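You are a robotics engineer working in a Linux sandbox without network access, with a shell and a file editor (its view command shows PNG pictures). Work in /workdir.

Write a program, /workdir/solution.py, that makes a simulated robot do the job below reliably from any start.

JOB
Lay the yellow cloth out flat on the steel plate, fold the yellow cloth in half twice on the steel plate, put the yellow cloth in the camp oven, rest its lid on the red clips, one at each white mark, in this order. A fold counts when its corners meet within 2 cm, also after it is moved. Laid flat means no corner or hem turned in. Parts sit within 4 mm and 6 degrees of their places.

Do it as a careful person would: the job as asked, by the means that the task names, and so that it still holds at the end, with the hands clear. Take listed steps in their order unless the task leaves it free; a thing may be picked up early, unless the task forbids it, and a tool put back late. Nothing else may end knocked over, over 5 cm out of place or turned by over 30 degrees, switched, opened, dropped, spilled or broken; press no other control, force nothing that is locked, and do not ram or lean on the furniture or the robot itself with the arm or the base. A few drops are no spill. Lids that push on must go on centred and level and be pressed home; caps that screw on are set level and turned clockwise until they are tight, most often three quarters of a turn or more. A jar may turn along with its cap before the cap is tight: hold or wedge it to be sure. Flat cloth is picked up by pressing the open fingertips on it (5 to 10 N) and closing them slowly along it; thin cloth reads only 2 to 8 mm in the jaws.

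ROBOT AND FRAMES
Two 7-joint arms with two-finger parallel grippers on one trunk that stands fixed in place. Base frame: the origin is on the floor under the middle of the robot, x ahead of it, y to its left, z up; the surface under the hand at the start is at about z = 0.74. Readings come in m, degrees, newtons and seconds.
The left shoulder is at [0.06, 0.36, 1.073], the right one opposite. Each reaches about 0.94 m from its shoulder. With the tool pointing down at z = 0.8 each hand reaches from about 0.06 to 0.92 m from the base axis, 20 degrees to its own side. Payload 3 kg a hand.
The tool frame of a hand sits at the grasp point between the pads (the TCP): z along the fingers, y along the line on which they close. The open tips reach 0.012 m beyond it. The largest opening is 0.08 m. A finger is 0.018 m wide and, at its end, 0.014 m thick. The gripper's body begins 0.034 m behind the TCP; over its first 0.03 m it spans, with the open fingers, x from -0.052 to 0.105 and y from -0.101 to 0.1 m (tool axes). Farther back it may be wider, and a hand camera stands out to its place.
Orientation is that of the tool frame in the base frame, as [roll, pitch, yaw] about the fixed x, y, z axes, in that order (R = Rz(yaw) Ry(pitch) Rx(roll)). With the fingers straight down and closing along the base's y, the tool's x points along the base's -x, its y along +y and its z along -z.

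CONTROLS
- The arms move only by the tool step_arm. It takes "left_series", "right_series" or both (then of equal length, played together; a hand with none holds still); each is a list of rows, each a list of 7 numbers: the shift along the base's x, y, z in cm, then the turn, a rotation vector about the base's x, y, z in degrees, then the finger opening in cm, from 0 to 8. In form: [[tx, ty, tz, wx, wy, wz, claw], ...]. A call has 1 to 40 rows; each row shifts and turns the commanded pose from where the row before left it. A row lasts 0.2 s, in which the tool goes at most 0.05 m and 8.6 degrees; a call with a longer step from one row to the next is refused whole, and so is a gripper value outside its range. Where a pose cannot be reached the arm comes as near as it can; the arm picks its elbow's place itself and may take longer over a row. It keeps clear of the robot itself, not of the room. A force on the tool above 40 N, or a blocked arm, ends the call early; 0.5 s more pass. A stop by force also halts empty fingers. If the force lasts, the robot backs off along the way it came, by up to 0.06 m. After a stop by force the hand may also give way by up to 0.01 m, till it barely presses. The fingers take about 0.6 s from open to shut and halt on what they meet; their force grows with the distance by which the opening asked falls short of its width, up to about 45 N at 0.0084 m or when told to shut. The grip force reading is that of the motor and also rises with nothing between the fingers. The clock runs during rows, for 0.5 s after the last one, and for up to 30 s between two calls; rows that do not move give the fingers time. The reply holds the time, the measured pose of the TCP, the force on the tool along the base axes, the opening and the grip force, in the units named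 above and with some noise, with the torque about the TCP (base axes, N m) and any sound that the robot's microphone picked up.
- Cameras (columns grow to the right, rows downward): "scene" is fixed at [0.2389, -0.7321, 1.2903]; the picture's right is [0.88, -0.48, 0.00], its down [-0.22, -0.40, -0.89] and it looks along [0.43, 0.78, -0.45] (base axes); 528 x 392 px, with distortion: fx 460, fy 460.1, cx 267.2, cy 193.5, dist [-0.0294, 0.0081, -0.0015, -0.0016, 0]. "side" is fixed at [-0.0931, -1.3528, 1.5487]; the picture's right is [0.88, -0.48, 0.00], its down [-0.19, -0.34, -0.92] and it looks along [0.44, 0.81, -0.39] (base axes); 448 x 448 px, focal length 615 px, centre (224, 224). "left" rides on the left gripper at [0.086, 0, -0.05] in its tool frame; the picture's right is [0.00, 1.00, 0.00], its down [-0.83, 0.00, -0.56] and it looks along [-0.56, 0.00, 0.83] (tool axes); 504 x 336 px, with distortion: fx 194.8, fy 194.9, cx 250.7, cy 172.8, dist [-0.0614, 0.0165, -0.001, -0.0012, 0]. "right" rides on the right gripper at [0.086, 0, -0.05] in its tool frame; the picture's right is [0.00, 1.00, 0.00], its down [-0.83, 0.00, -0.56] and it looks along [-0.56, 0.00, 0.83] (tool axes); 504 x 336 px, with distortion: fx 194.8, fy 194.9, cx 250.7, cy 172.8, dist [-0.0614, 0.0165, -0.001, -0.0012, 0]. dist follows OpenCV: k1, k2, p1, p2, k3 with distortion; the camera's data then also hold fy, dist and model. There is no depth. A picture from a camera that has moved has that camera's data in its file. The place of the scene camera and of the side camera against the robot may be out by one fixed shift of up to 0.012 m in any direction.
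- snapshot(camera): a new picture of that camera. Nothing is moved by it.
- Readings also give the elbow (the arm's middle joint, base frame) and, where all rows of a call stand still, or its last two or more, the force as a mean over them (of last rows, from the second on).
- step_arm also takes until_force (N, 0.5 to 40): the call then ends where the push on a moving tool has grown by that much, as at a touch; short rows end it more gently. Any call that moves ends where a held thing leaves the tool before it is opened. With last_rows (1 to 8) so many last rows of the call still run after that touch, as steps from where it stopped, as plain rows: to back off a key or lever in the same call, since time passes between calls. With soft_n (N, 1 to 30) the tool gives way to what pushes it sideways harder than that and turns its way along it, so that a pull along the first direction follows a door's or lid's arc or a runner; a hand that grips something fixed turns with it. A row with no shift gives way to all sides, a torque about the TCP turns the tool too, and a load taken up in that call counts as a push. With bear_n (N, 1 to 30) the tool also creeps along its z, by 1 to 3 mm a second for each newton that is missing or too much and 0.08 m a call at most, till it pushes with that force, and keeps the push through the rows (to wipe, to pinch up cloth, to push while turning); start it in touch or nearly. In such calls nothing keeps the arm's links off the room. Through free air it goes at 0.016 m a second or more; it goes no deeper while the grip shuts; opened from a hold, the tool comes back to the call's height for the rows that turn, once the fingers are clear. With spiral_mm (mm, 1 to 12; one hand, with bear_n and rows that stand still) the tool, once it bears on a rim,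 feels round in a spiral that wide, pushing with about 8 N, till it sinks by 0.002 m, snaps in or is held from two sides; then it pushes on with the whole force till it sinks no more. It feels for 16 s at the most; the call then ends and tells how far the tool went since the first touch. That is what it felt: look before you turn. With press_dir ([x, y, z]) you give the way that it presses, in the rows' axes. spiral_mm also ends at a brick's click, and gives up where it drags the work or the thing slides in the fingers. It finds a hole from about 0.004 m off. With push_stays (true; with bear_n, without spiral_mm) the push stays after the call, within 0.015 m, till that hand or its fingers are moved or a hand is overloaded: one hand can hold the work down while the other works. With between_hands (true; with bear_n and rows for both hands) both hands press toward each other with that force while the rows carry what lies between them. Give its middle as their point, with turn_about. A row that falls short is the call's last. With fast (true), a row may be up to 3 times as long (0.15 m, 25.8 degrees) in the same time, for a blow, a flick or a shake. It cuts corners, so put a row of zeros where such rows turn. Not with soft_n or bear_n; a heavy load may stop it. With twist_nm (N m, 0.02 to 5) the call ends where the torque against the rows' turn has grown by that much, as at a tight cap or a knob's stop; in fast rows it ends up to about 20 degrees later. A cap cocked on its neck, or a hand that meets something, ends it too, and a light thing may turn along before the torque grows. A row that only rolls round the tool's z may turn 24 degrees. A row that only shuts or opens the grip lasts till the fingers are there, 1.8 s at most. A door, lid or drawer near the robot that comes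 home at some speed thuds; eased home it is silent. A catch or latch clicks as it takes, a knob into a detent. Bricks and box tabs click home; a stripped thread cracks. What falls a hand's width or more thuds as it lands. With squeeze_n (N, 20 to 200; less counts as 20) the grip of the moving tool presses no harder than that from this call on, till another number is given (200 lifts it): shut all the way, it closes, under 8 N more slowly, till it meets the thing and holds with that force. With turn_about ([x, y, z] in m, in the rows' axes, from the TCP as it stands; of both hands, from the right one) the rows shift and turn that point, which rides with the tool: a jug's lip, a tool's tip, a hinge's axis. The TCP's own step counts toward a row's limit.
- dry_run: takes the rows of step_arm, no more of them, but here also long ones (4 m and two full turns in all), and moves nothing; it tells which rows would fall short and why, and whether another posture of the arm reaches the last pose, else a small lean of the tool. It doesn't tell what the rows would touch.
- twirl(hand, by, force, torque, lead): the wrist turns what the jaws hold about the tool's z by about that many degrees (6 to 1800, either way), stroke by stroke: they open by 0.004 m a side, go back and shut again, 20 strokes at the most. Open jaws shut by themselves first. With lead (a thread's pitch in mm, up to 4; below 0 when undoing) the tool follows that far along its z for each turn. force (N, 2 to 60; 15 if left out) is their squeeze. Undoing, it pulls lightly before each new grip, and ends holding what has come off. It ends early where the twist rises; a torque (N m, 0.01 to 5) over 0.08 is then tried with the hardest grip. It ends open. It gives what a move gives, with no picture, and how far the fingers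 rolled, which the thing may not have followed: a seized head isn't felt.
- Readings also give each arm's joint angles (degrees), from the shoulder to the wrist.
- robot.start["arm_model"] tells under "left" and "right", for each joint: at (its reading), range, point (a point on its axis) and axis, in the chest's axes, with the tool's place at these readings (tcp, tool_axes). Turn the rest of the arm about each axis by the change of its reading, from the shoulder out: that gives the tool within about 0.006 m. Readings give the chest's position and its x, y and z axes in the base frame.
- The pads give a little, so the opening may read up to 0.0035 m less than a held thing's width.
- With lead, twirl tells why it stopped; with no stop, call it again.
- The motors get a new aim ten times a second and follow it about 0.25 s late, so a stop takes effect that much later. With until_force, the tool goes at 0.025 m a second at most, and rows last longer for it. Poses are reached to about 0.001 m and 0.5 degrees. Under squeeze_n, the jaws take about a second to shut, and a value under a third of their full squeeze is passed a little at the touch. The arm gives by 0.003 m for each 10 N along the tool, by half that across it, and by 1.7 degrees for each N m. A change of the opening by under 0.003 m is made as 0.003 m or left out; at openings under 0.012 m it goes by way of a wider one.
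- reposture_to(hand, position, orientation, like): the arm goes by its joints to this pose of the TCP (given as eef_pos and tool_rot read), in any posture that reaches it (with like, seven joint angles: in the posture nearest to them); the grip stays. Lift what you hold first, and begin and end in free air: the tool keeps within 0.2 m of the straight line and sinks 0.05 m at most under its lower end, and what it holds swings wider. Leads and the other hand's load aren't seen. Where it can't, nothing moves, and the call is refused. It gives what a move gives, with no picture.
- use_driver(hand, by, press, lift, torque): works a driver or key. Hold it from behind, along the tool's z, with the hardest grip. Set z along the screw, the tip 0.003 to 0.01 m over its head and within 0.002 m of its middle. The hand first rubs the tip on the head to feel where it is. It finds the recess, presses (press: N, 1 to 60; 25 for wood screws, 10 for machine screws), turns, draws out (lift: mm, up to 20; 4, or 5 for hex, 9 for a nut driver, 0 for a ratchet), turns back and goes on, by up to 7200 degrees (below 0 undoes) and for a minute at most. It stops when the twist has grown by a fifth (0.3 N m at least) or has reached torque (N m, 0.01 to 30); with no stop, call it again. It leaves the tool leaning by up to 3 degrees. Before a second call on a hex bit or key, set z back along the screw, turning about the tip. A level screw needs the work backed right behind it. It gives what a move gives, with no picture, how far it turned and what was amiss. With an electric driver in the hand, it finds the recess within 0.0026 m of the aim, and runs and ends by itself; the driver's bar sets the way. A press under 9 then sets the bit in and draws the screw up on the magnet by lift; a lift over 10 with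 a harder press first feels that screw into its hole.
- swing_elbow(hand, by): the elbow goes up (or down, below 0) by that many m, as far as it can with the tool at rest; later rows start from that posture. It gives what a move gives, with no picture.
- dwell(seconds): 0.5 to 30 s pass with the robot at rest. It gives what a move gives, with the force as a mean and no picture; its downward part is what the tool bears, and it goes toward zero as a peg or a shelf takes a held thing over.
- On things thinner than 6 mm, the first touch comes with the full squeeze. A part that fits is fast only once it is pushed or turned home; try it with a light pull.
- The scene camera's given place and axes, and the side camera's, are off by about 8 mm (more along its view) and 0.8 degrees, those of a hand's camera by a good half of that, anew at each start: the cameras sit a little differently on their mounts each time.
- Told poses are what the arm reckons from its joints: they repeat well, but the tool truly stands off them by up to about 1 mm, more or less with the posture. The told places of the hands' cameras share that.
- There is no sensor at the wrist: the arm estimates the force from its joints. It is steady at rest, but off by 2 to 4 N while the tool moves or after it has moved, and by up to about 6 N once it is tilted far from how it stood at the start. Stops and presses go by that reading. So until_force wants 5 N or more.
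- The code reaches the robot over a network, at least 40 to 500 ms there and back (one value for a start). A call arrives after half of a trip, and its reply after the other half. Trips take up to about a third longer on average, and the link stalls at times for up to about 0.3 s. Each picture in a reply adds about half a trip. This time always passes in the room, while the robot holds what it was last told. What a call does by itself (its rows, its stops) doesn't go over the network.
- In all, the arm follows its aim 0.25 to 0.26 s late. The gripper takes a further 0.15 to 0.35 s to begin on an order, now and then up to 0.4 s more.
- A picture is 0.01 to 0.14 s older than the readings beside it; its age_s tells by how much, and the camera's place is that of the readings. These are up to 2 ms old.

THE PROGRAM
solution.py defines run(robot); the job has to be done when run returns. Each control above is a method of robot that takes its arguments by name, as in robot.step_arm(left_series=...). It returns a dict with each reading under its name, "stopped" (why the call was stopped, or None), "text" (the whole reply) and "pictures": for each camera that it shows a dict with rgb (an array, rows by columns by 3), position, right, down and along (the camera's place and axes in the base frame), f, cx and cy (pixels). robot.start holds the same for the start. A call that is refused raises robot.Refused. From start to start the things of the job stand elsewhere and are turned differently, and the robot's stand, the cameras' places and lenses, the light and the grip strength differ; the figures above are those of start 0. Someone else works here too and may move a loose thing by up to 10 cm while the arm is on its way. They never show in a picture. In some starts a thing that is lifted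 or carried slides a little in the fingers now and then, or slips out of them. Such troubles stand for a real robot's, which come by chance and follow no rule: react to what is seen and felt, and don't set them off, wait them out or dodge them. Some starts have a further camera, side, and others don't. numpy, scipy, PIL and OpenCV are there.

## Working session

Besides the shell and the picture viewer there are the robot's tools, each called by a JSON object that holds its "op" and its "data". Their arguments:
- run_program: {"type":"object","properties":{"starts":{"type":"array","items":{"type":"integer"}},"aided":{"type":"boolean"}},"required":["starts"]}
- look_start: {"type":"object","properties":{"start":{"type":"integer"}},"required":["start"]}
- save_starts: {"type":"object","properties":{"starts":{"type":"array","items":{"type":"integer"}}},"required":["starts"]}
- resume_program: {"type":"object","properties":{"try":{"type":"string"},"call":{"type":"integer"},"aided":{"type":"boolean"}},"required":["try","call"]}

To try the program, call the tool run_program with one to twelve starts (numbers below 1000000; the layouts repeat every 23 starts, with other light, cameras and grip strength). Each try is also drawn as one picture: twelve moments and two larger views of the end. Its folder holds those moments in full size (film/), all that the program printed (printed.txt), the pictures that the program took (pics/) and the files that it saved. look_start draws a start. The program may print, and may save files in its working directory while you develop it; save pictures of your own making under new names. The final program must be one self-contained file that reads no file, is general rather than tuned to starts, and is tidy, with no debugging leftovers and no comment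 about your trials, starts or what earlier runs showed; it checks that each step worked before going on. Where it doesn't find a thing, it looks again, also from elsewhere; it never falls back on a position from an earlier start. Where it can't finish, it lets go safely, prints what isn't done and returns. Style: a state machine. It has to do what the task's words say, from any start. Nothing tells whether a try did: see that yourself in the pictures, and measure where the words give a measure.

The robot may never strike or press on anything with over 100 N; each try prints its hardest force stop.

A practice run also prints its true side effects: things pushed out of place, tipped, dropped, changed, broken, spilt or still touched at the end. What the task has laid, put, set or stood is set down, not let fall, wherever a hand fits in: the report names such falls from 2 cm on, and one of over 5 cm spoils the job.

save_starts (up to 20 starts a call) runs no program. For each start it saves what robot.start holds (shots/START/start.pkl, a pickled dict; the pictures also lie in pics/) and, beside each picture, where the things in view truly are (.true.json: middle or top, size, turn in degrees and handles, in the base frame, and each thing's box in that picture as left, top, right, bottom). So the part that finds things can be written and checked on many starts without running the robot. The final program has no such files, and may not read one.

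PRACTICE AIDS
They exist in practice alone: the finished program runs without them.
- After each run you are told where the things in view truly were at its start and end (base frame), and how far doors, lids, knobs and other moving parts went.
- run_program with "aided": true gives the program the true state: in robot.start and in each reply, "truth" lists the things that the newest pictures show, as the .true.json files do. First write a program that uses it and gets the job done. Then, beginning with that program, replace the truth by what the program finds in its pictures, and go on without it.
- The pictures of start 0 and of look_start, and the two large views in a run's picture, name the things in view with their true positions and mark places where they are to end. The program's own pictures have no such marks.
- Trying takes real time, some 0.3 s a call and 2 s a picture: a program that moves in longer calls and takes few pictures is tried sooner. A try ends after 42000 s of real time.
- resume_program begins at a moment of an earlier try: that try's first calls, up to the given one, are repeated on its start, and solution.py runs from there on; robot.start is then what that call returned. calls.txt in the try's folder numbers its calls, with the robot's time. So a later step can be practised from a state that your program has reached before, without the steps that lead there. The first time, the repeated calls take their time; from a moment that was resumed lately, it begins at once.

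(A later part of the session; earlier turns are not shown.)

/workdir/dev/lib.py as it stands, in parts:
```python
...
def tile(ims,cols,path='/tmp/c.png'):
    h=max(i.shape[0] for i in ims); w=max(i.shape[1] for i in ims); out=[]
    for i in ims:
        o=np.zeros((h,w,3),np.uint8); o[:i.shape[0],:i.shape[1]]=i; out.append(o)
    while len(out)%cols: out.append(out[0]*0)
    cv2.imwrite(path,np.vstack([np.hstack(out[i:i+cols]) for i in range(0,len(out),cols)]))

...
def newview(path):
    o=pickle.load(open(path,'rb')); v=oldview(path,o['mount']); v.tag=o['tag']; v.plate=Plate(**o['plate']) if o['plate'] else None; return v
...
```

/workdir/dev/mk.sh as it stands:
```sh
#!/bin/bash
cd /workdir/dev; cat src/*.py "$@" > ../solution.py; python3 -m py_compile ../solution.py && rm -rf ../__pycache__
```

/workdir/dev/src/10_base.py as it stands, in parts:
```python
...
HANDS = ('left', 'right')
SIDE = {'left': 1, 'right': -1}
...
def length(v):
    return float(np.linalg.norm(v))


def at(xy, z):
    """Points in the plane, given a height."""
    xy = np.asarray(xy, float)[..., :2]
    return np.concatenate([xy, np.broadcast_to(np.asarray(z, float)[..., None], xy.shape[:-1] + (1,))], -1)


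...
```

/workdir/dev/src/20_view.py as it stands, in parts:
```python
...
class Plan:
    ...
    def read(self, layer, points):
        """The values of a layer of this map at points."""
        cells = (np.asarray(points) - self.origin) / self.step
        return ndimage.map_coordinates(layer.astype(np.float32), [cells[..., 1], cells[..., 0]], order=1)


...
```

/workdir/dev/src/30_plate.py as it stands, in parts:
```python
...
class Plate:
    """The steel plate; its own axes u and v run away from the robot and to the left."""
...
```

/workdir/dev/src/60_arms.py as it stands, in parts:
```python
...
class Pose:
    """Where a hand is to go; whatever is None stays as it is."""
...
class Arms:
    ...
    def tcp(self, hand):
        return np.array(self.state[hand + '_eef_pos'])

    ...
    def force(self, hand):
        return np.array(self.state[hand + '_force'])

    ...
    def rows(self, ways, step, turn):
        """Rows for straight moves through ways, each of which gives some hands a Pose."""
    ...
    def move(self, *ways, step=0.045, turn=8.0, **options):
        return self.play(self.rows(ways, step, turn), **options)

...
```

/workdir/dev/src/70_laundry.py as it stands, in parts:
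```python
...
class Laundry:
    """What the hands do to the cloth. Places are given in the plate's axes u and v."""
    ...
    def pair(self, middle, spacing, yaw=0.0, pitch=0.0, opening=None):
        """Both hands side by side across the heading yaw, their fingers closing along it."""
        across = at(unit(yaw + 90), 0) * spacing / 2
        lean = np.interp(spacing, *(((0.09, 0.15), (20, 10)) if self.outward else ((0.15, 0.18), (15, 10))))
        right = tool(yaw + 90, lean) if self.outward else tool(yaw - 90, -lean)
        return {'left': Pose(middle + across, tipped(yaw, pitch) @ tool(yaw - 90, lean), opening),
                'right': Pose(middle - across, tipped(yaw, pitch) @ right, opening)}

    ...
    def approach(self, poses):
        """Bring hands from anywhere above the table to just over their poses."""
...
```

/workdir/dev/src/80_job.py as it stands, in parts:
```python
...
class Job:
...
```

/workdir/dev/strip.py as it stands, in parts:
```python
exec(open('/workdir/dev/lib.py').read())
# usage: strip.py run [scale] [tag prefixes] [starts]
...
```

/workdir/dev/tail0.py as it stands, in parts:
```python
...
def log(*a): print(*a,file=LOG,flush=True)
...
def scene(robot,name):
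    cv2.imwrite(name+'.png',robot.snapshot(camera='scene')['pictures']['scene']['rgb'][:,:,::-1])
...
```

View /tmp/c1.png

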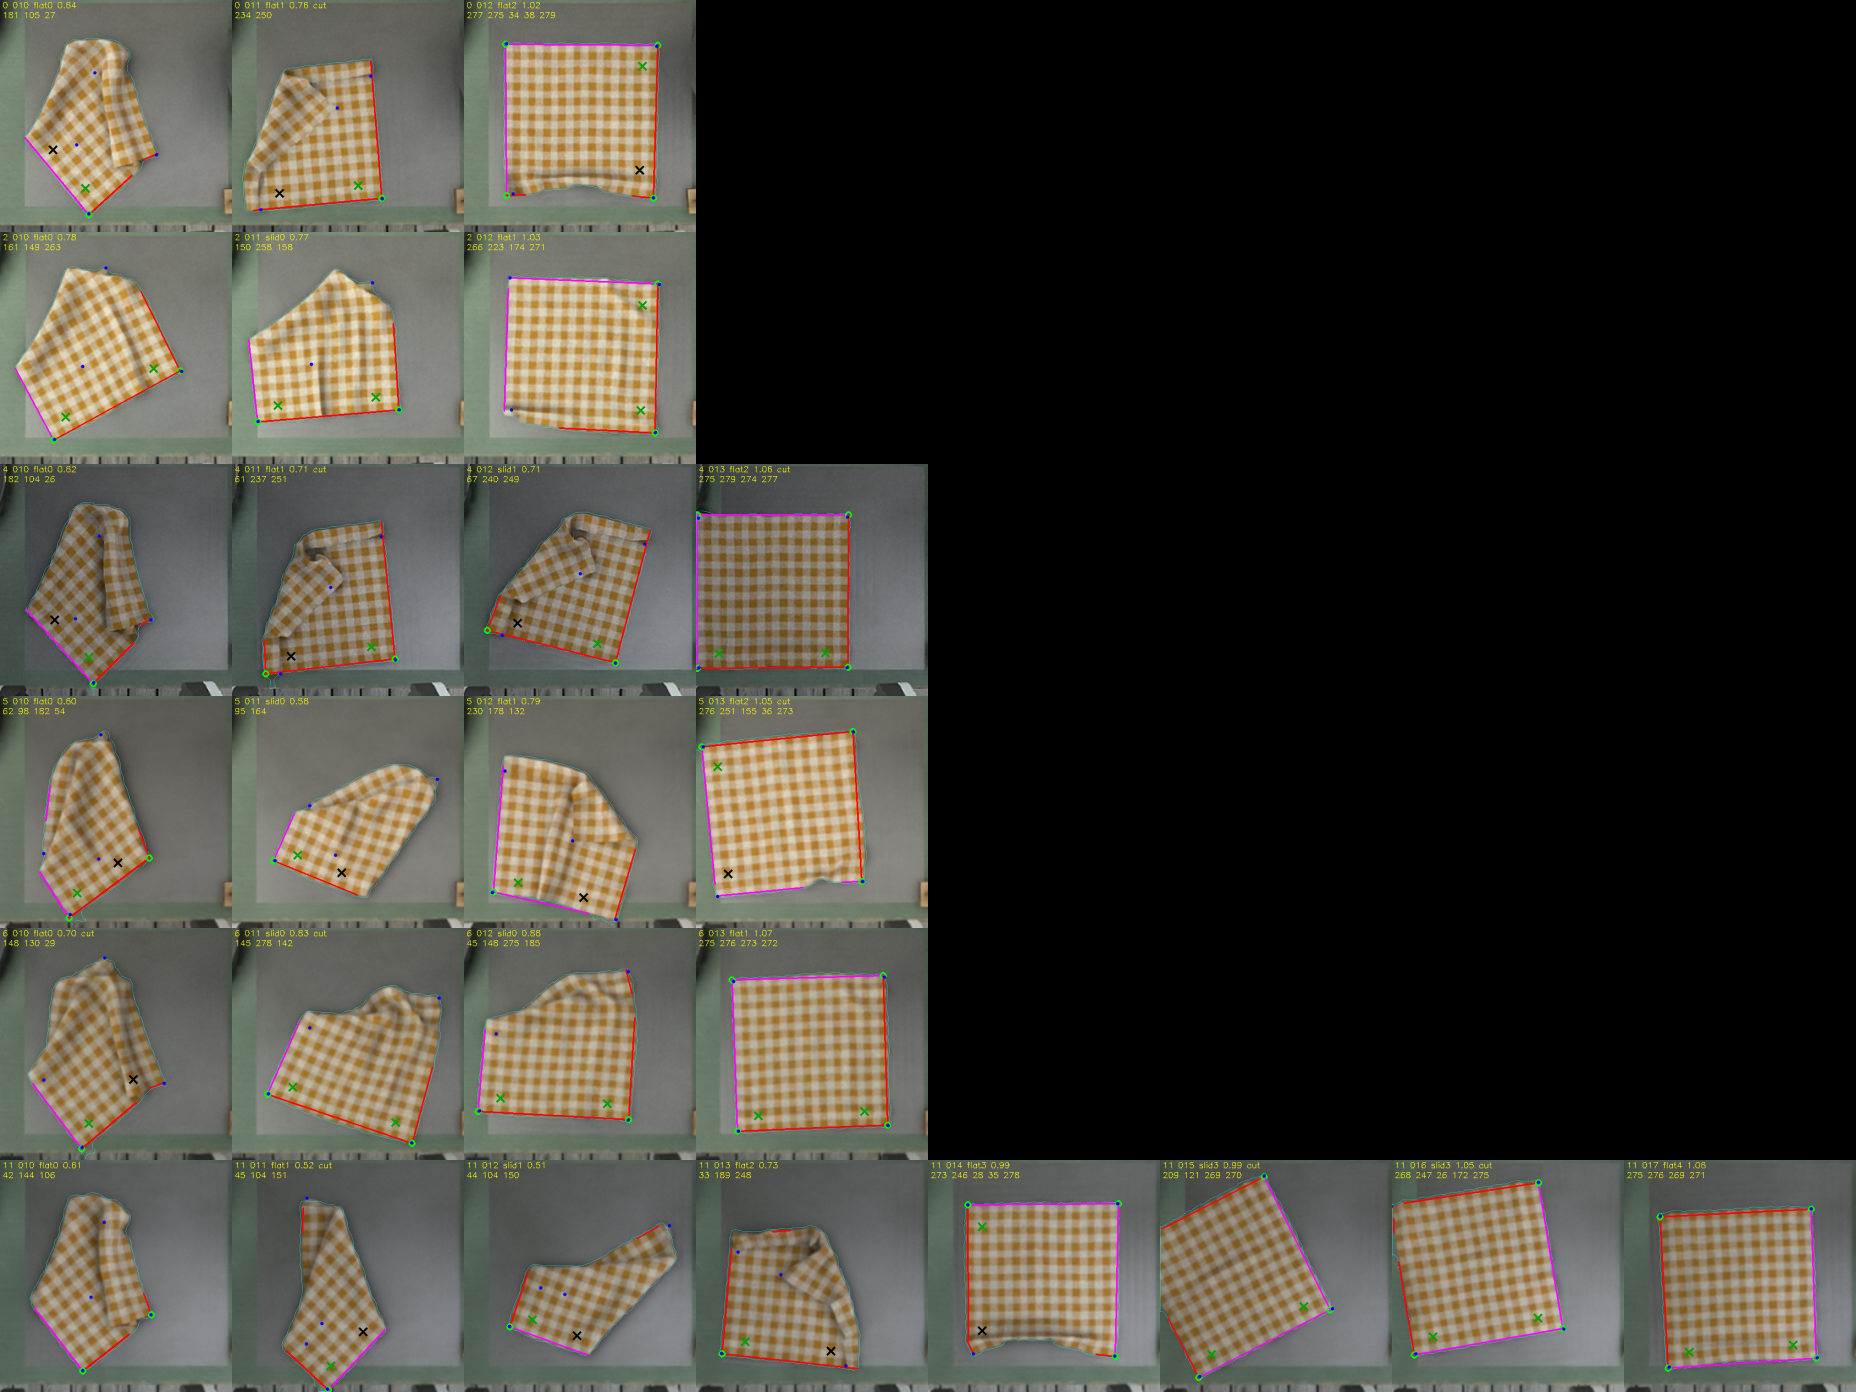

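View /tmp/c.png

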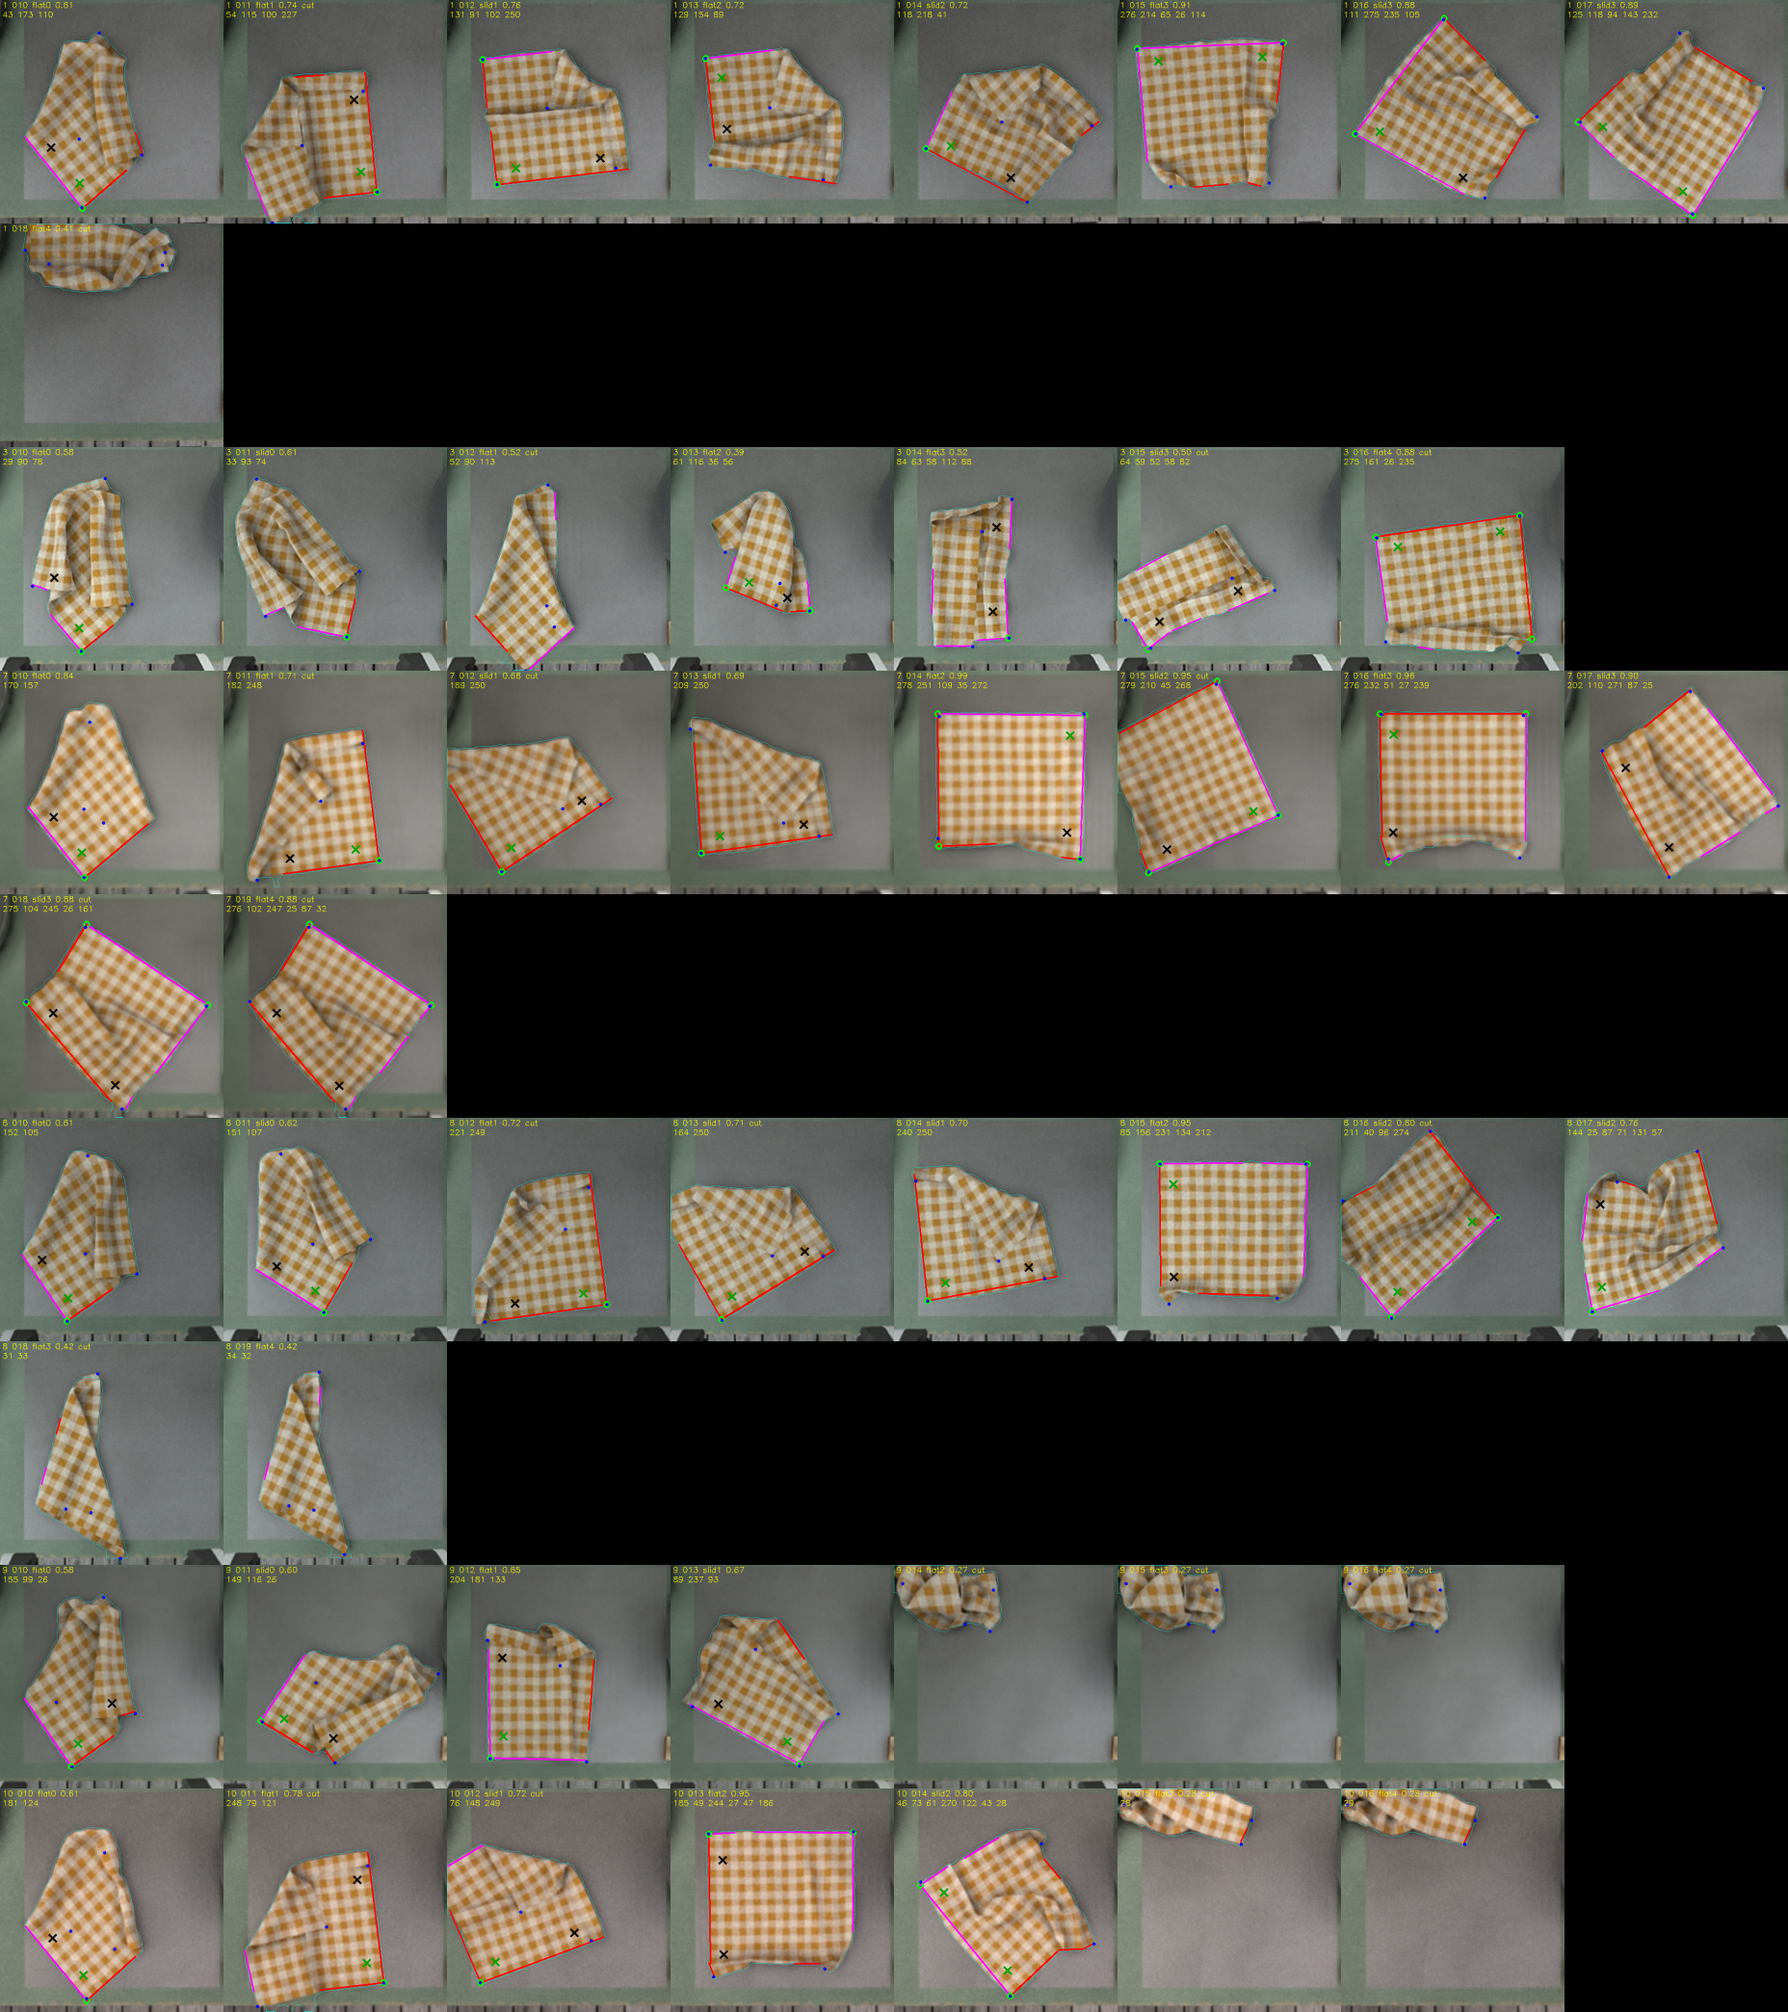

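```bash
cd /workdir/dev; cat > /tmp/z.py <<'E'
exec(open('/workdir/dev/lib.py').read())
ims=[]
for s,n in [(0,12),(2,12),(7,14),(7,16),(8,15),(10,13),(11,14),(5,13),(4,13),(6,13),(11,17),(3,16)]:
    v=newview('/workdir/runs/028_start%d/v%03d.pkl'%(s,n))
    im=v.rgb[40:300,60:444,::-1]; im=cv2.resize(im,None,fx=1.6,fy=1.6,interpolation=cv2.INTER_CUBIC).copy()
    cv2.putText(im,'%d/%d'%(s,n),(4,18),0,0.6,(0,255,255)); ims.append(im)
tile(ims,3)
E
python3 /tmp/z.py; for s in 0 2 4 5 6 7 8 10 11; do echo == $s; grep -B4 'look.*flat[1-4]' ../runs/028_start$s/log.txt | grep "bear_n': 3\|look"|cut -c1-150; done
```

```text
== 0
look 11 flat1 left 112.0 (594 42 741)(817 63 751)(759 124 742)(574 263 746) 0.69 0.769
  144.2 l(616 164 757) y-90 w47.5 F(-0 1 0) r(617 9 755) y-90 w47.1 F(1 1 3) {'bear_n': 3} 
look 12 flat2 left 151.1 (596 -29 741)(871 -35 741)(876 238 741)(603 226 762) 0.95 0.762
== 2
  134.6 l(616 200 754) y-90 w46.8 F(2 -1 3) r(615 13 755) y-90 w46.8 F(-1 1 3) {'bear_n': 3} 
look 12 flat1 left 141.7 (590 -31 745)(631 231 741)(871 234 741)(859 -38 742) 0.98 0.757
== 4
look 11 flat1 left 120.7 (599 18 741)(823 44 755)(731 136 742)(574 227 742) 0.65 0.776
  173.6 l(616 230 755) y-90 w47.3 F(2 2 4) r(616 80 755) y90 w47.1 F(2 -2 2) {'bear_n': 3} 
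look 13 flat2 left 181.6 (585 41 741)(859 40 742)(857 311 757)(585 310 748) 0.98 0.757
== 5
look 12 flat1 left 151.0 (692 118 752)(819 241 748)(598 264 741)(549 39 741) 0.72 0.768
  190.9 l(616 242 755) y-90 w46.6 F(1 -2 2) r(615 81 755) y90 w46.9 F(-2 1 2) {'bear_n': 3} 
look 13 flat2 left 199.5 (890 29 741)(863 302 741)(591 276 741)(618 12 741) 0.98 0.753
== 6
  160.5 l(616 202 756) y-90 w47.3 F(3 0 4) r(615 9 755) y-90 w47.0 F(0 0 3) {'bear_n': 3} 
look 13 flat1 left 168.6 (596 -34 742)(586 238 741)(858 247 741)(866 -27 741) 0.99 0.748
== 7
look 11 flat1 left 115.5 (597 21 741)(818 53 751)(709 132 758)(560 252 747) 0.64 0.768
  187.1 l(616 200 756) y-90 w47.6 F(1 -0 0) r(617 37 758) y-90 w47.3 F(0 -2 -1) {'bear_n': 3} 
look 14 flat2 left 194.6 (639 232 741)(600 -36 742)(874 -43 741)(869 230 753) 0.91 0.765
  246.9 l(616 189 758) y-90 w47.3 F(1 -0 1) r(616 8 758) y-90 w47.3 F(0 -1 -0) {'bear_n': 3} 
look 16 flat3 left 253.6 (873 239 741)(600 226 741)(602 -22 741)(871 -29 753) 0.91 0.768
look 19 flat4 left 299.7 (753 266 741)(550 85 741)(744 -74 741)(893 154 753) 0.82 0.763
== 8
look 12 flat1 left 148.4 (603 13 741)(824 48 755)(745 92 742)(570 244 764) 0.67 0.767
  226.9 l(616 201 755) y-90 w47.2 F(0 -3 3) r(616 40 757) y-90 w47.1 F(2 -0 1) {'bear_n': 3} 
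look 15 flat2 left 235.7 (604 218 741)(615 14 773)(868 -40 741)(868 235 741) 0.87 0.773
look 18 flat3 left 323.0 (546 88 742)(632 144 741)(894 131 741)(639 191 741) 0.39 0.768
look 19 flat4 left 351.7 (553 87 742)(637 145 741)(897 135 741)(645 192 741) 0.38 0.764
== 10
look 11 flat1 left 112.9 (588 13 741)(809 43 754)(694 121 742)(544 251 741) 0.7 0.768
  165.5 l(617 200 755) y-90 w47.3 F(-1 0 3) r(616 56 758) y-90 w47.3 F(1 1 0) {'bear_n': 3} 
look 13 flat2 left 172.3 (600 234 741)(615 24 768)(874 -30 741)(870 244 741) 0.87 0.77
look 15 flat3 left 229.5 (895 62 741)(924 303 741)(937 322 747)(850 82 741) 0.27 0.778
look 16 flat4 left 239.7 (895 62 741)(924 303 741)(937 322 747)(850 82 741) 0.27 0.778
== 11
look 11 flat1 left 120.8 (620 180 741)(885 179 741)(657 152 741)(538 142 740) 0.48 0.77
look 13 flat2 left 174.1 (603 269 741)(580 43 759)(746 161 743)(787 239 743) 0.66 0.777
  207.2 l(615 202 758) y-90 w47.1 F(1 0 3) r(615 45 756) y-90 w47.6 F(1 -0 1) {'bear_n': 3} 
look 14 flat3 left 215.7 (602 233 741)(598 -24 742)(875 -29 741)(873 243 741) 0.93 0.766
  284.8 l(615 204 755) y-90 w47.1 F(1 -0 3) r(617 7 755) y-90 w47.1 F(2 0 2) {'bear_n': 3} 
look 17 flat4 left 292.4 (853 249 741)(578 233 744)(595 -36 747)(866 -25 742) 0.99 0.747
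```

View /tmp/c.png

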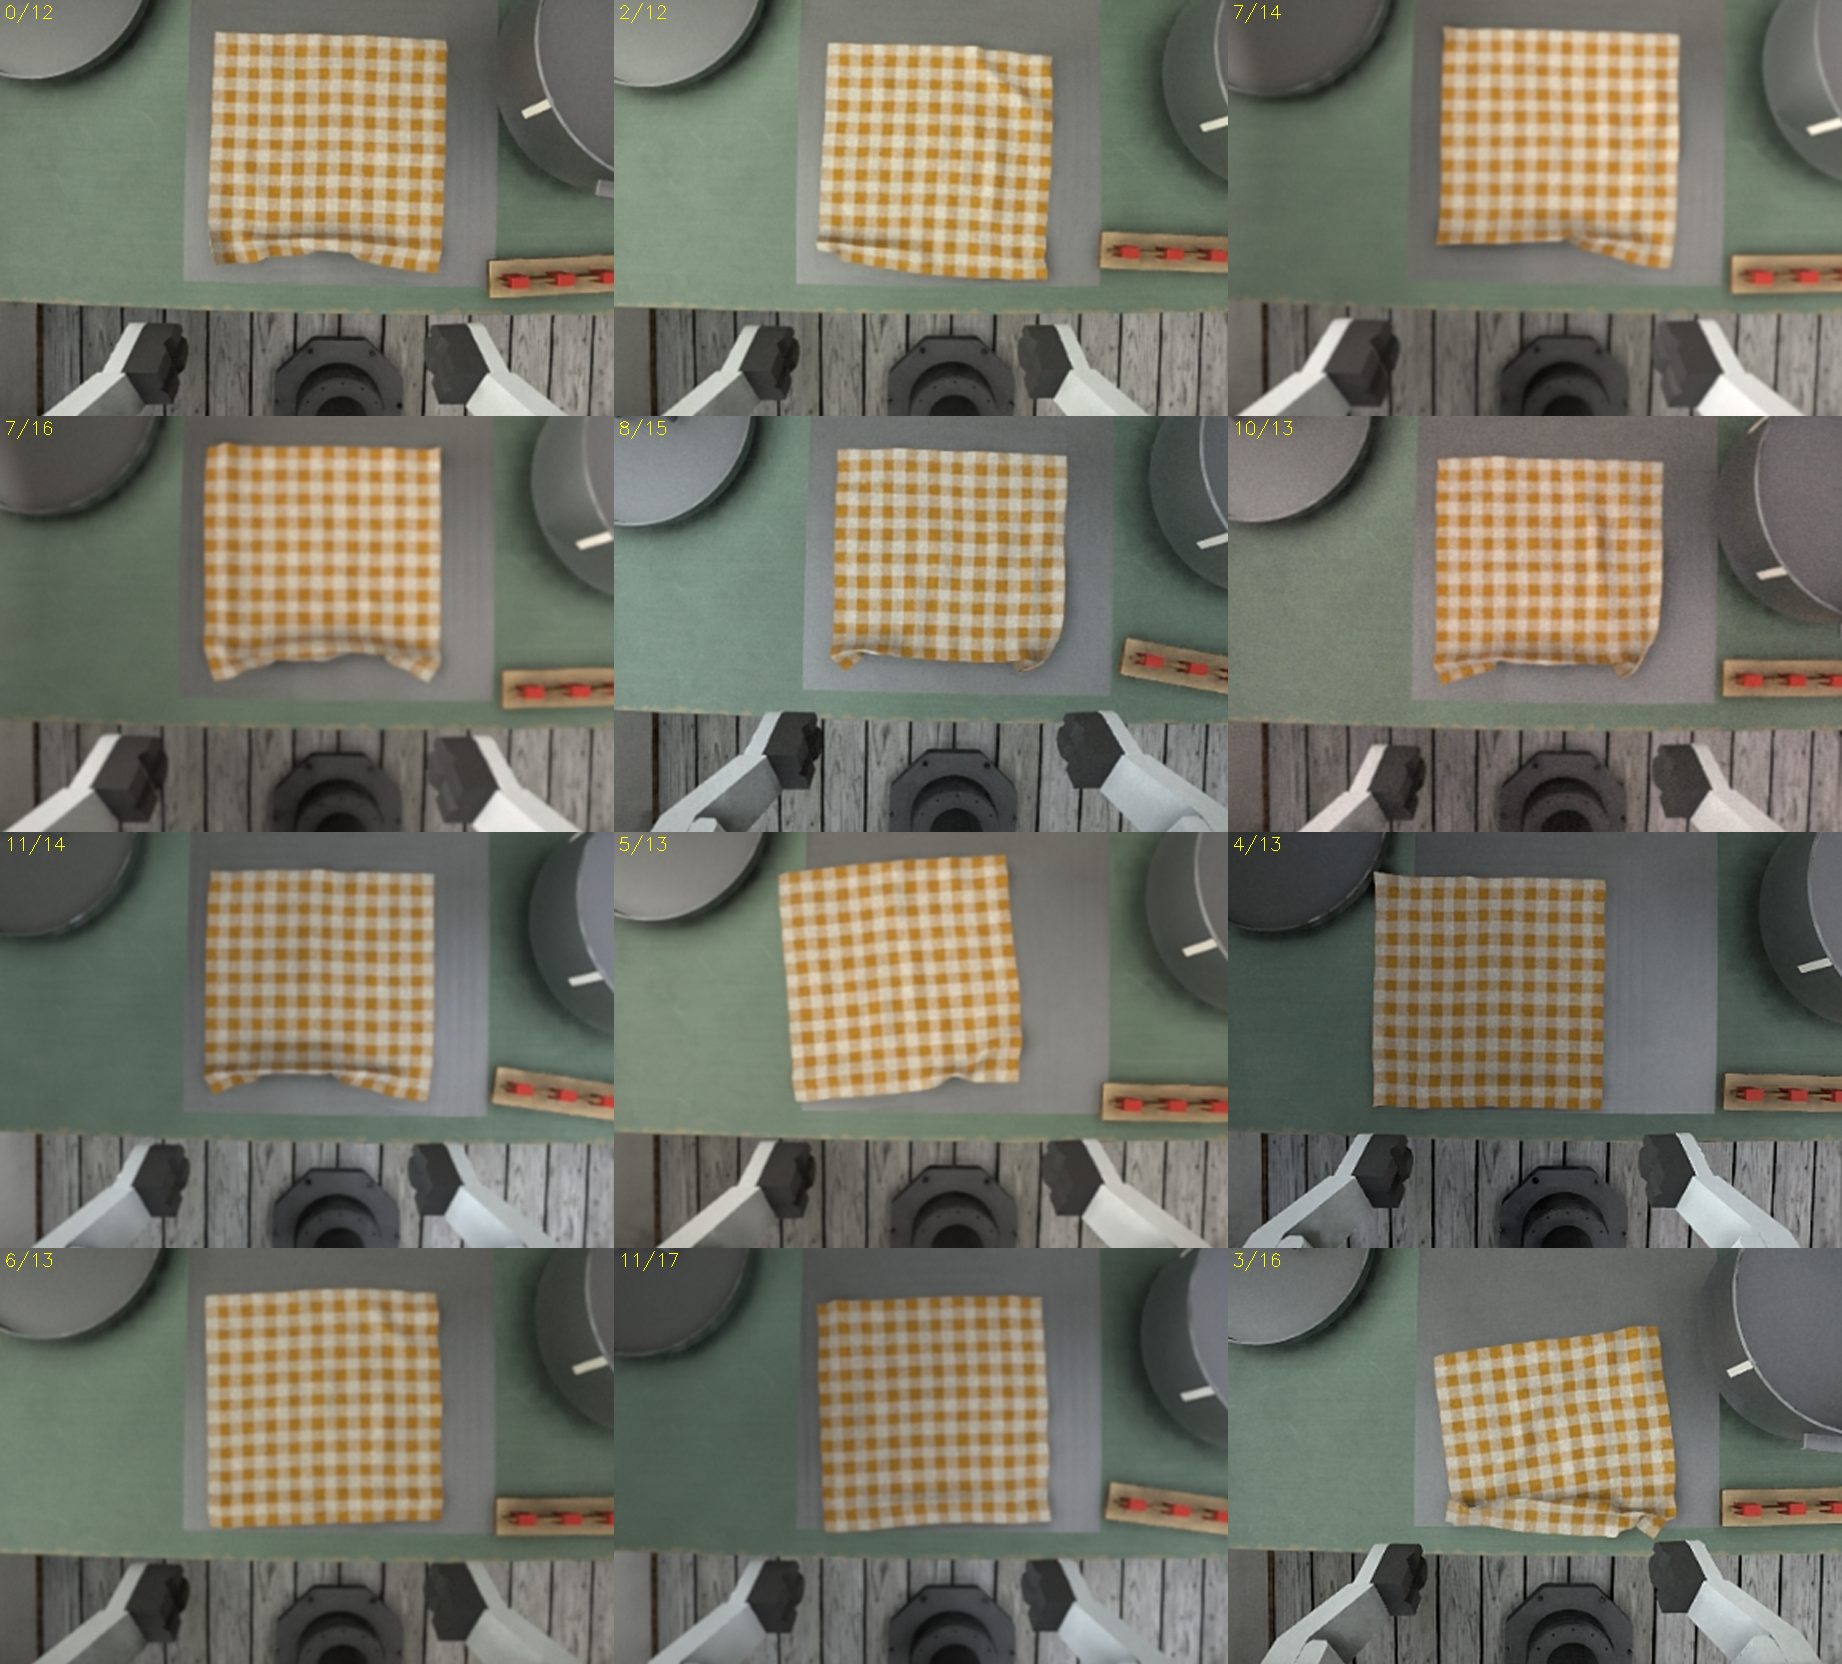

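```bash
cd /workdir/dev; cat > exp16.py <<'E'
def run(robot):
    job=Job(robot); arms=job.arms
    pl=Plate(np.array([0.765,0.085]),0.0,np.array([0.185,0.185]),0.74,-0.215); L=Laundry(arms,pl); L.outward=True
    arms.move({h:Pose((0.55,0.05+0.3*SIDE[h],1.0),None,8) for h in HANDS})
    for cx,cy in [(0.68,0.10),(0.70,0.14),(0.68,0.05),(0.72,0.10)]:
        out=[]
        try:
            L.approach(L.pair(at((cx,cy),0),0.086,-45,opening=4))
            for yaw in (-60,-70,-80,-90):
                P=L.pair(at((cx,cy),0.775),0.086,yaw)
                try: arms.move(P,{h:Pose() for h in HANDS})
                except Trouble as e: out.append('T(%s)'%[l for l in arms.state['text'].split('\n') if 'reach' in l or 'stop' in l]); break
                out.append('%d:%.0f,%.0f F%.0f'%(yaw,*[1000*length(arms.tcp(h)-P[h].place) for h in HANDS],max(length(arms.force(h)) for h in HANDS)))
            scene(robot,'p%d_%d'%(cx*100,cy*100))
            arms.move(L.pair(at((cx,cy),0.92),0.086,yaw),L.pair(at((cx,cy),0.92),0.086,-20),L.pair(at((cx,cy),0.96),0.3,0))
        except Trouble as e: out.append(str(e)+str([l for l in arms.state['text'].split('\n') if 'reach' in l]))
        print(cx,cy,*out)
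E
./mk.sh tail0.py exp16.py
```

```text
(no output)
```

{"op": "run_program", "data": {"starts": [3]}}

```text
start 3: the program ran to its end; ended at 26 s after 13 calls; force stops 0; side effects: none; picture: runs/029_start3/film.png
truly, at the start (base frame, m): yellow cloth middle [0.676, 0.537, 0.759], its own corners [[0.671, 0.546, 0.741], [0.682, 0.451, 0.746], [0.697, 0.456, 0.763], [0.602, 0.611, 0.741]], 29% lying open; steel plate top [0.765, 0.085, 0.74], turned -90.0 degrees; oven top [0.815, -0.189, 0.766], turned -96.0 degrees; camp oven middle [0.815, -0.189, 0.786], turned -96.0 degrees; rim clip middle [0.605, -0.122, 0.76], turned -89.0 degrees; rim clip middle [0.606, -0.176, 0.76], turned -89.0 degrees; rim clip middle [0.607, -0.23, 0.76], turned -89.0 degrees; rim clip middle [0.608, -0.284, 0.76], turned -89.0 degrees; rim clip middle [0.609, -0.338, 0.76], turned -89.0 degrees; camp oven lid middle [0.929, 0.452, 0.766], turned -105.0 degrees; clip board middle [0.607, -0.23, 0.752], turned -89.0 degrees
truly, at the end (base frame, m): yellow cloth middle [0.676, 0.537, 0.759], its own corners [[0.671, 0.546, 0.741], [0.682, 0.451, 0.746], [0.697, 0.456, 0.763], [0.602, 0.611, 0.741]], 29% lying open; steel plate top [0.765, 0.085, 0.74], turned -90.0 degrees; oven top [0.815, -0.189, 0.766], turned -96.0 degrees; camp oven middle [0.815, -0.189, 0.786], turned -96.0 degrees; rim clip middle [0.605, -0.122, 0.76], turned -89.0 degrees; rim clip middle [0.606, -0.176, 0.76], turned -89.0 degrees; rim clip middle [0.607, -0.23, 0.76], turned -89.0 degrees; rim clip middle [0.608, -0.284, 0.76], turned -89.0 degrees; rim clip middle [0.609, -0.338, 0.76], turned -89.0 degrees; camp oven lid middle [0.929, 0.452, 0.766], turned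 -105.0 degrees; clip board middle [0.607, -0.23, 0.752], turned -89.0 degrees; camp oven leaflet middle [1.107, 0.041, 0.873], turned -90.0 degrees
0.68 0.1 -60:1,0 F1 -70:1,0 F2 -80:0,0 F1 -90:1,1 F2 a pose is out of reach['right hand out of reach, approached as far as the arm can: row 4 (row 4: the arm would meet the other arm; short by 0.017 m and 0.0 degrees)']
0.7 0.14 a pose is out of reach['right hand out of reach, approached as far as the arm can: row 1 (row 1: the arm would meet the other arm; short by 0.013 m and 0.0 degrees)']
0.68 0.05 a pose is out of reach['right hand out of reach, approached as far as the arm can: row 1 (row 1: the arm would meet the other arm; short by 0.035 m and 0.0 degrees)']
0.72 0.1 a pose is out of reach['right hand out of reach, approached as far as the arm can: row 1 (row 1: the arm would meet the other arm; short by 0.023 m and 0.0 degrees)']
```

```bash
cd /workdir/dev; cat > exp16.py <<'E'
import re
def run(robot):
    job=Job(robot); arms=job.arms
    pl=Plate(np.array([0.765,0.085]),0.0,np.array([0.185,0.185]),0.74,-0.215); L=Laundry(arms,pl); L.outward=True
    arms.move({h:Pose((0.55,0.05+0.3*SIDE[h],1.0),None,8) for h in HANDS})
    L.approach(L.pair(at((0.68,0.1),0),0.086,-45,opening=4))
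    for yaw in (-60,-70,-80,-90):
      for cx in (0.65,0.68,0.71):
        out=[]
        for cy in (0.06,0.10,0.14,0.18):
            s=''
            for z in (0.757,0.82,0.89):
                r=arms.rows([L.pair(at((cx,cy),0.785),0.086,-45),L.pair(at((cx,cy),z),0.086,yaw)],0.03,6)
                t=robot.dry_run(left_series=r['left'],right_series=r['right'])['text']
                m=re.findall(r'short by ([\d.]+) m',t)
                s+=' ok' if not m else (' m' if 'meet' in t else ' s')+'%.0f'%(1000*max(map(float,m)))
                if m: log(t)
            out.append(s)
        print(yaw,cx,'|'.join(out))
E
./mk.sh tail0.py exp16.py
```

```text
(no output)
```

{"op": "run_program", "data": {"starts": [3], "aided": true}}

```text
start 3: the program ran to its end; ended at 73 s after 148 calls; force stops 0; side effects: none; picture: runs/030_start3/film.png
truly, at the start (base frame, m): yellow cloth middle [0.676, 0.537, 0.759], its own corners [[0.671, 0.546, 0.741], [0.682, 0.451, 0.746], [0.697, 0.456, 0.763], [0.602, 0.611, 0.741]], 29% lying open; steel plate top [0.765, 0.085, 0.74], turned -90.0 degrees; oven top [0.815, -0.189, 0.766], turned -96.0 degrees; camp oven middle [0.815, -0.189, 0.786], turned -96.0 degrees; rim clip middle [0.605, -0.122, 0.76], turned -89.0 degrees; rim clip middle [0.606, -0.176, 0.76], turned -89.0 degrees; rim clip middle [0.607, -0.23, 0.76], turned -89.0 degrees; rim clip middle [0.608, -0.284, 0.76], turned -89.0 degrees; rim clip middle [0.609, -0.338, 0.76], turned -89.0 degrees; camp oven lid middle [0.929, 0.452, 0.766], turned -105.0 degrees; clip board middle [0.607, -0.23, 0.752], turned -89.0 degrees
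truly, at the end (base frame, m): yellow cloth middle [0.676, 0.537, 0.759], its own corners [[0.671, 0.546, 0.741], [0.682, 0.451, 0.746], [0.697, 0.456, 0.763], [0.602, 0.611, 0.741]], 29% lying open; steel plate top [0.765, 0.085, 0.74], turned -90.0 degrees; oven top [0.815, -0.189, 0.766], turned -96.0 degrees; camp oven middle [0.815, -0.189, 0.786], turned -96.0 degrees; rim clip middle [0.605, -0.122, 0.76], turned -89.0 degrees; rim clip middle [0.606, -0.176, 0.76], turned -89.0 degrees; rim clip middle [0.607, -0.23, 0.76], turned -89.0 degrees; rim clip middle [0.608, -0.284, 0.76], turned -89.0 degrees; rim clip middle [0.609, -0.338, 0.76], turned -89.0 degrees; camp oven lid middle [0.929, 0.452, 0.766], turned -105.0 degrees; clip board middle [0.607, -0.23, 0.752], turned -89.0 degrees; camp oven leaflet middle [1.107, 0.041, 0.873], turned -90.0 degrees
-60 0.65  ok ok ok| ok ok ok| ok ok ok| ok ok ok
-60 0.68  ok ok ok| ok ok ok| ok ok ok| ok ok ok
-60 0.71  ok ok ok| ok ok ok| ok ok ok| ok ok ok
-70 0.65  ok ok ok| ok ok ok| ok ok ok| ok ok ok
-70 0.68  ok ok ok| ok ok ok| ok ok ok| ok ok ok
-70 0.71  ok ok ok| ok ok ok| ok ok ok| ok ok ok
-80 0.65  ok ok ok| ok ok ok| ok ok ok| ok ok ok
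-80 0.68  ok ok ok| ok ok ok| ok ok ok| ok ok ok
-80 0.71  s6 s5 m3| m4 ok ok| ok ok ok| ok ok ok
-90 0.65  ok ok ok| ok ok ok| ok ok ok| ok ok ok
-90 0.68  m4 ok ok| ok ok ok| ok ok ok| ok ok ok
-90 0.71  s4 s4 s6| s5 ok m6| ok ok ok| ok ok m10
```

```bash
cd /workdir/dev; ls -la --time-style=+%H:%M exp*.py | awk '{print $6,$7}' | tr '\n' ' '; grep -l -i fold exp*.py base*.py; ls ../runs | grep '^020'; grep -n -i -A22 'def fold' exp1[01].py base1.py | cut -c1-230 | head -70
```

```text
22:16 exp1.py 01:00 exp10.py 01:05 exp11.py 01:41 exp12.py 01:49 exp13.py 01:58 exp14.py 02:32 exp15.py 02:56 exp16.py 22:23 exp2.py 22:36 exp3.py 22:54 exp4.py 23:00 exp5.py 00:41 exp6.py 00:46 exp7.py 00:51 exp8.py 00:56 exp9.py exp8.py
020_start0
```

```bash
cd /workdir/dev; cut -c1-260 exp8.py; tail -12 ../runs/020_start0/printed.txt | cut -c1-250
```

```text
def run(robot):
    b = Bot(robot)
    C=np.array([[603,4],[866,20],[856,294],[589,263]])/1000
    pr=(C[0]+C[1])/2; pl=(C[2]+C[3])/2; u=(pl-pr)/np.linalg.norm(pl-pr)
    pr=pr+u*0.03; pl=pl-u*0.03; d=np.linalg.norm(pl-pr); yaw=np.degrees(np.arctan2(u[1],u[0]))-90
    def at(z,g=None): return {'left':([*pl,z],down(-90+yaw,10),g),'right':([*pr,z],down(-90+yaw,-10),g)}
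    b.go('left',[0.70,0.28,0.97],down(-90,10))
    b.path([at(0.9,4),at(0.8),at(0.757)])
    b.hold2([4]*4,bear_n=7); b.say('press')
    b.hold2([3.5,3,2.5,2,1.5,1,0.5,0.1,0.1],bear_n=7); b.say('shut'); print(b.last['left_grasp_force'],b.last['right_grasp_force'])
    b.snap('left','a0')
    b.path([at(0.85),pair(0.77,0.92,d,0.12,f=10)],step=0.025)
    b.hold2([0.1]*2); b.say('hang'); b.snap('scene','a1')
    b.path([pair(0.77,0.895,d,0.12,f=10),pair(0.72,0.865,d,0.12)],step=0.02); b.say('touched')
    b.path([pair(0.62,0.765,d,0.12)],step=0.025); b.say('dragged'); b.snap('left','a2')
    b.hold2([1,2,3,4,4],d=(0,0,0.3)); b.say('open'); b.snap('left','a3')
    b.top('top')
    C=b.corners()[:,:2]
    # fold 2 with the left hand
    m=C.mean(0); hem=(C[2]+C[3])/2-(C[0]+C[1])/2; u=hem/np.linalg.norm(hem); n=np.array([u[1],-u[0]]); yaw=np.degrees(np.arctan2(n[1],n[0]))
    p=m-n*0.06
    b.path([{'left':([*p,0.82],down(yaw),5)},{'left':([*p,0.765],)}])
    b.hold('left',[5]*4,bear_n=8); b.say('press')
    b.hold('left',[4.5,4,3.5,3,2.5,2,1.5,1,0.5,0.1,0.1],bear_n=8); b.say('shut'); b.snap('left','a4')
    b.path([{'left':([*p,0.85],)},{'left':([0.69,0.17,0.92],down(0))}],step=0.025)
    b.hold('left',[0.1]*2); b.say('hang'); b.snap('scene','a5')
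    b.path([{'left':([0.69,0.17,0.895],)},{'left':([0.69,0.12,0.865],)},{'left':([0.69,0.02,0.772],)}],step=0.02); b.say('dragged'); b.snap('left','a6')
    b.go('left',[0.69,0.02,0.785],g=5,step=0.004); b.say('open')
    b.top('top2')
44.6 45.2
hang 246.8 l(769 223 916) w1.9 F(1 2 0) r(769 16 913) w1.9 F(1 0 -2) (766 -14 780)(796 -6 784)(785 262 781)(752 243 785) 0.11 0.916
touched 248.8 l(720 224 865) w1.9 F(0 1 0) r(720 16 865) w1.9 F(-0 1 -1) (728 -16 741)(742 -9 741)(749 260 741)(712 242 741) 0.16 0.865
dragged 251.1 l(620 223 765) w1.9 F(0 1 1) r(620 16 766) w1.9 F(1 1 -0) (728 -15 744)(734 -9 756)(743 260 741)(711 238 741) 0.47 0.766
open 252.7 l(620 223 780) w39.9 F(1 1 1) r(620 18 780) w40.7 F(0 -0 -1) (727 -16 744)(733 -10 756)(743 260 741)(711 238 741) 0.49 0.762
top 257.2 l(700 130 969) w79.8 F(-2 0 1) r(551 -200 970) w77.5 F(1 1 -1) (727 -16 744)(733 -10 756)(743 260 741)(711 238 741) 0.49 0.762
press 260.4 l(669 117 755) w49.8 F(-0 1 1) r(551 -200 970) w77.5 F(0 1 -1) (727 -16 744)(733 -10 756)(743 260 741)(711 238 741) 0.49 0.762
shut 264.9 l(670 117 754) w3.4 F(-1 2 9) r(551 -200 970) w77.5 F(0 1 -1) (727 -1 745)(735 12 758)(745 235 742)(714 220 741) 0.42 0.784
hang 268.1 l(689 171 916) w3.0 F(1 1 0) r(551 -200 970) w77.5 F(-0 1 -1) (739 165 775)(751 153 801)(738 212 790)(736 169 788) 0.1 0.924
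dragged 271.3 l(689 19 771) w3.0 F(-0 1 -0) r(551 -200 969) w77.5 F(1 1 -1) (739 134 741)(746 83 741)(782 121 741)(734 123 744) 0.25 0.791
open 272.7 l(690 20 785) w50.2 F(1 1 1) r(551 -200 970) w77.5 F(1 1 -1) (739 134 741)(746 83 741)(782 122 741)(734 124 744) 0.28 0.774
top2 275.5 l(700 131 971) w80.2 F(0 0 0) r(550 -200 969) w77.5 F(1 1 -2) (739 134 741)(746 83 741)(782 122 741)(734 124 744) 0.28 0.775
```

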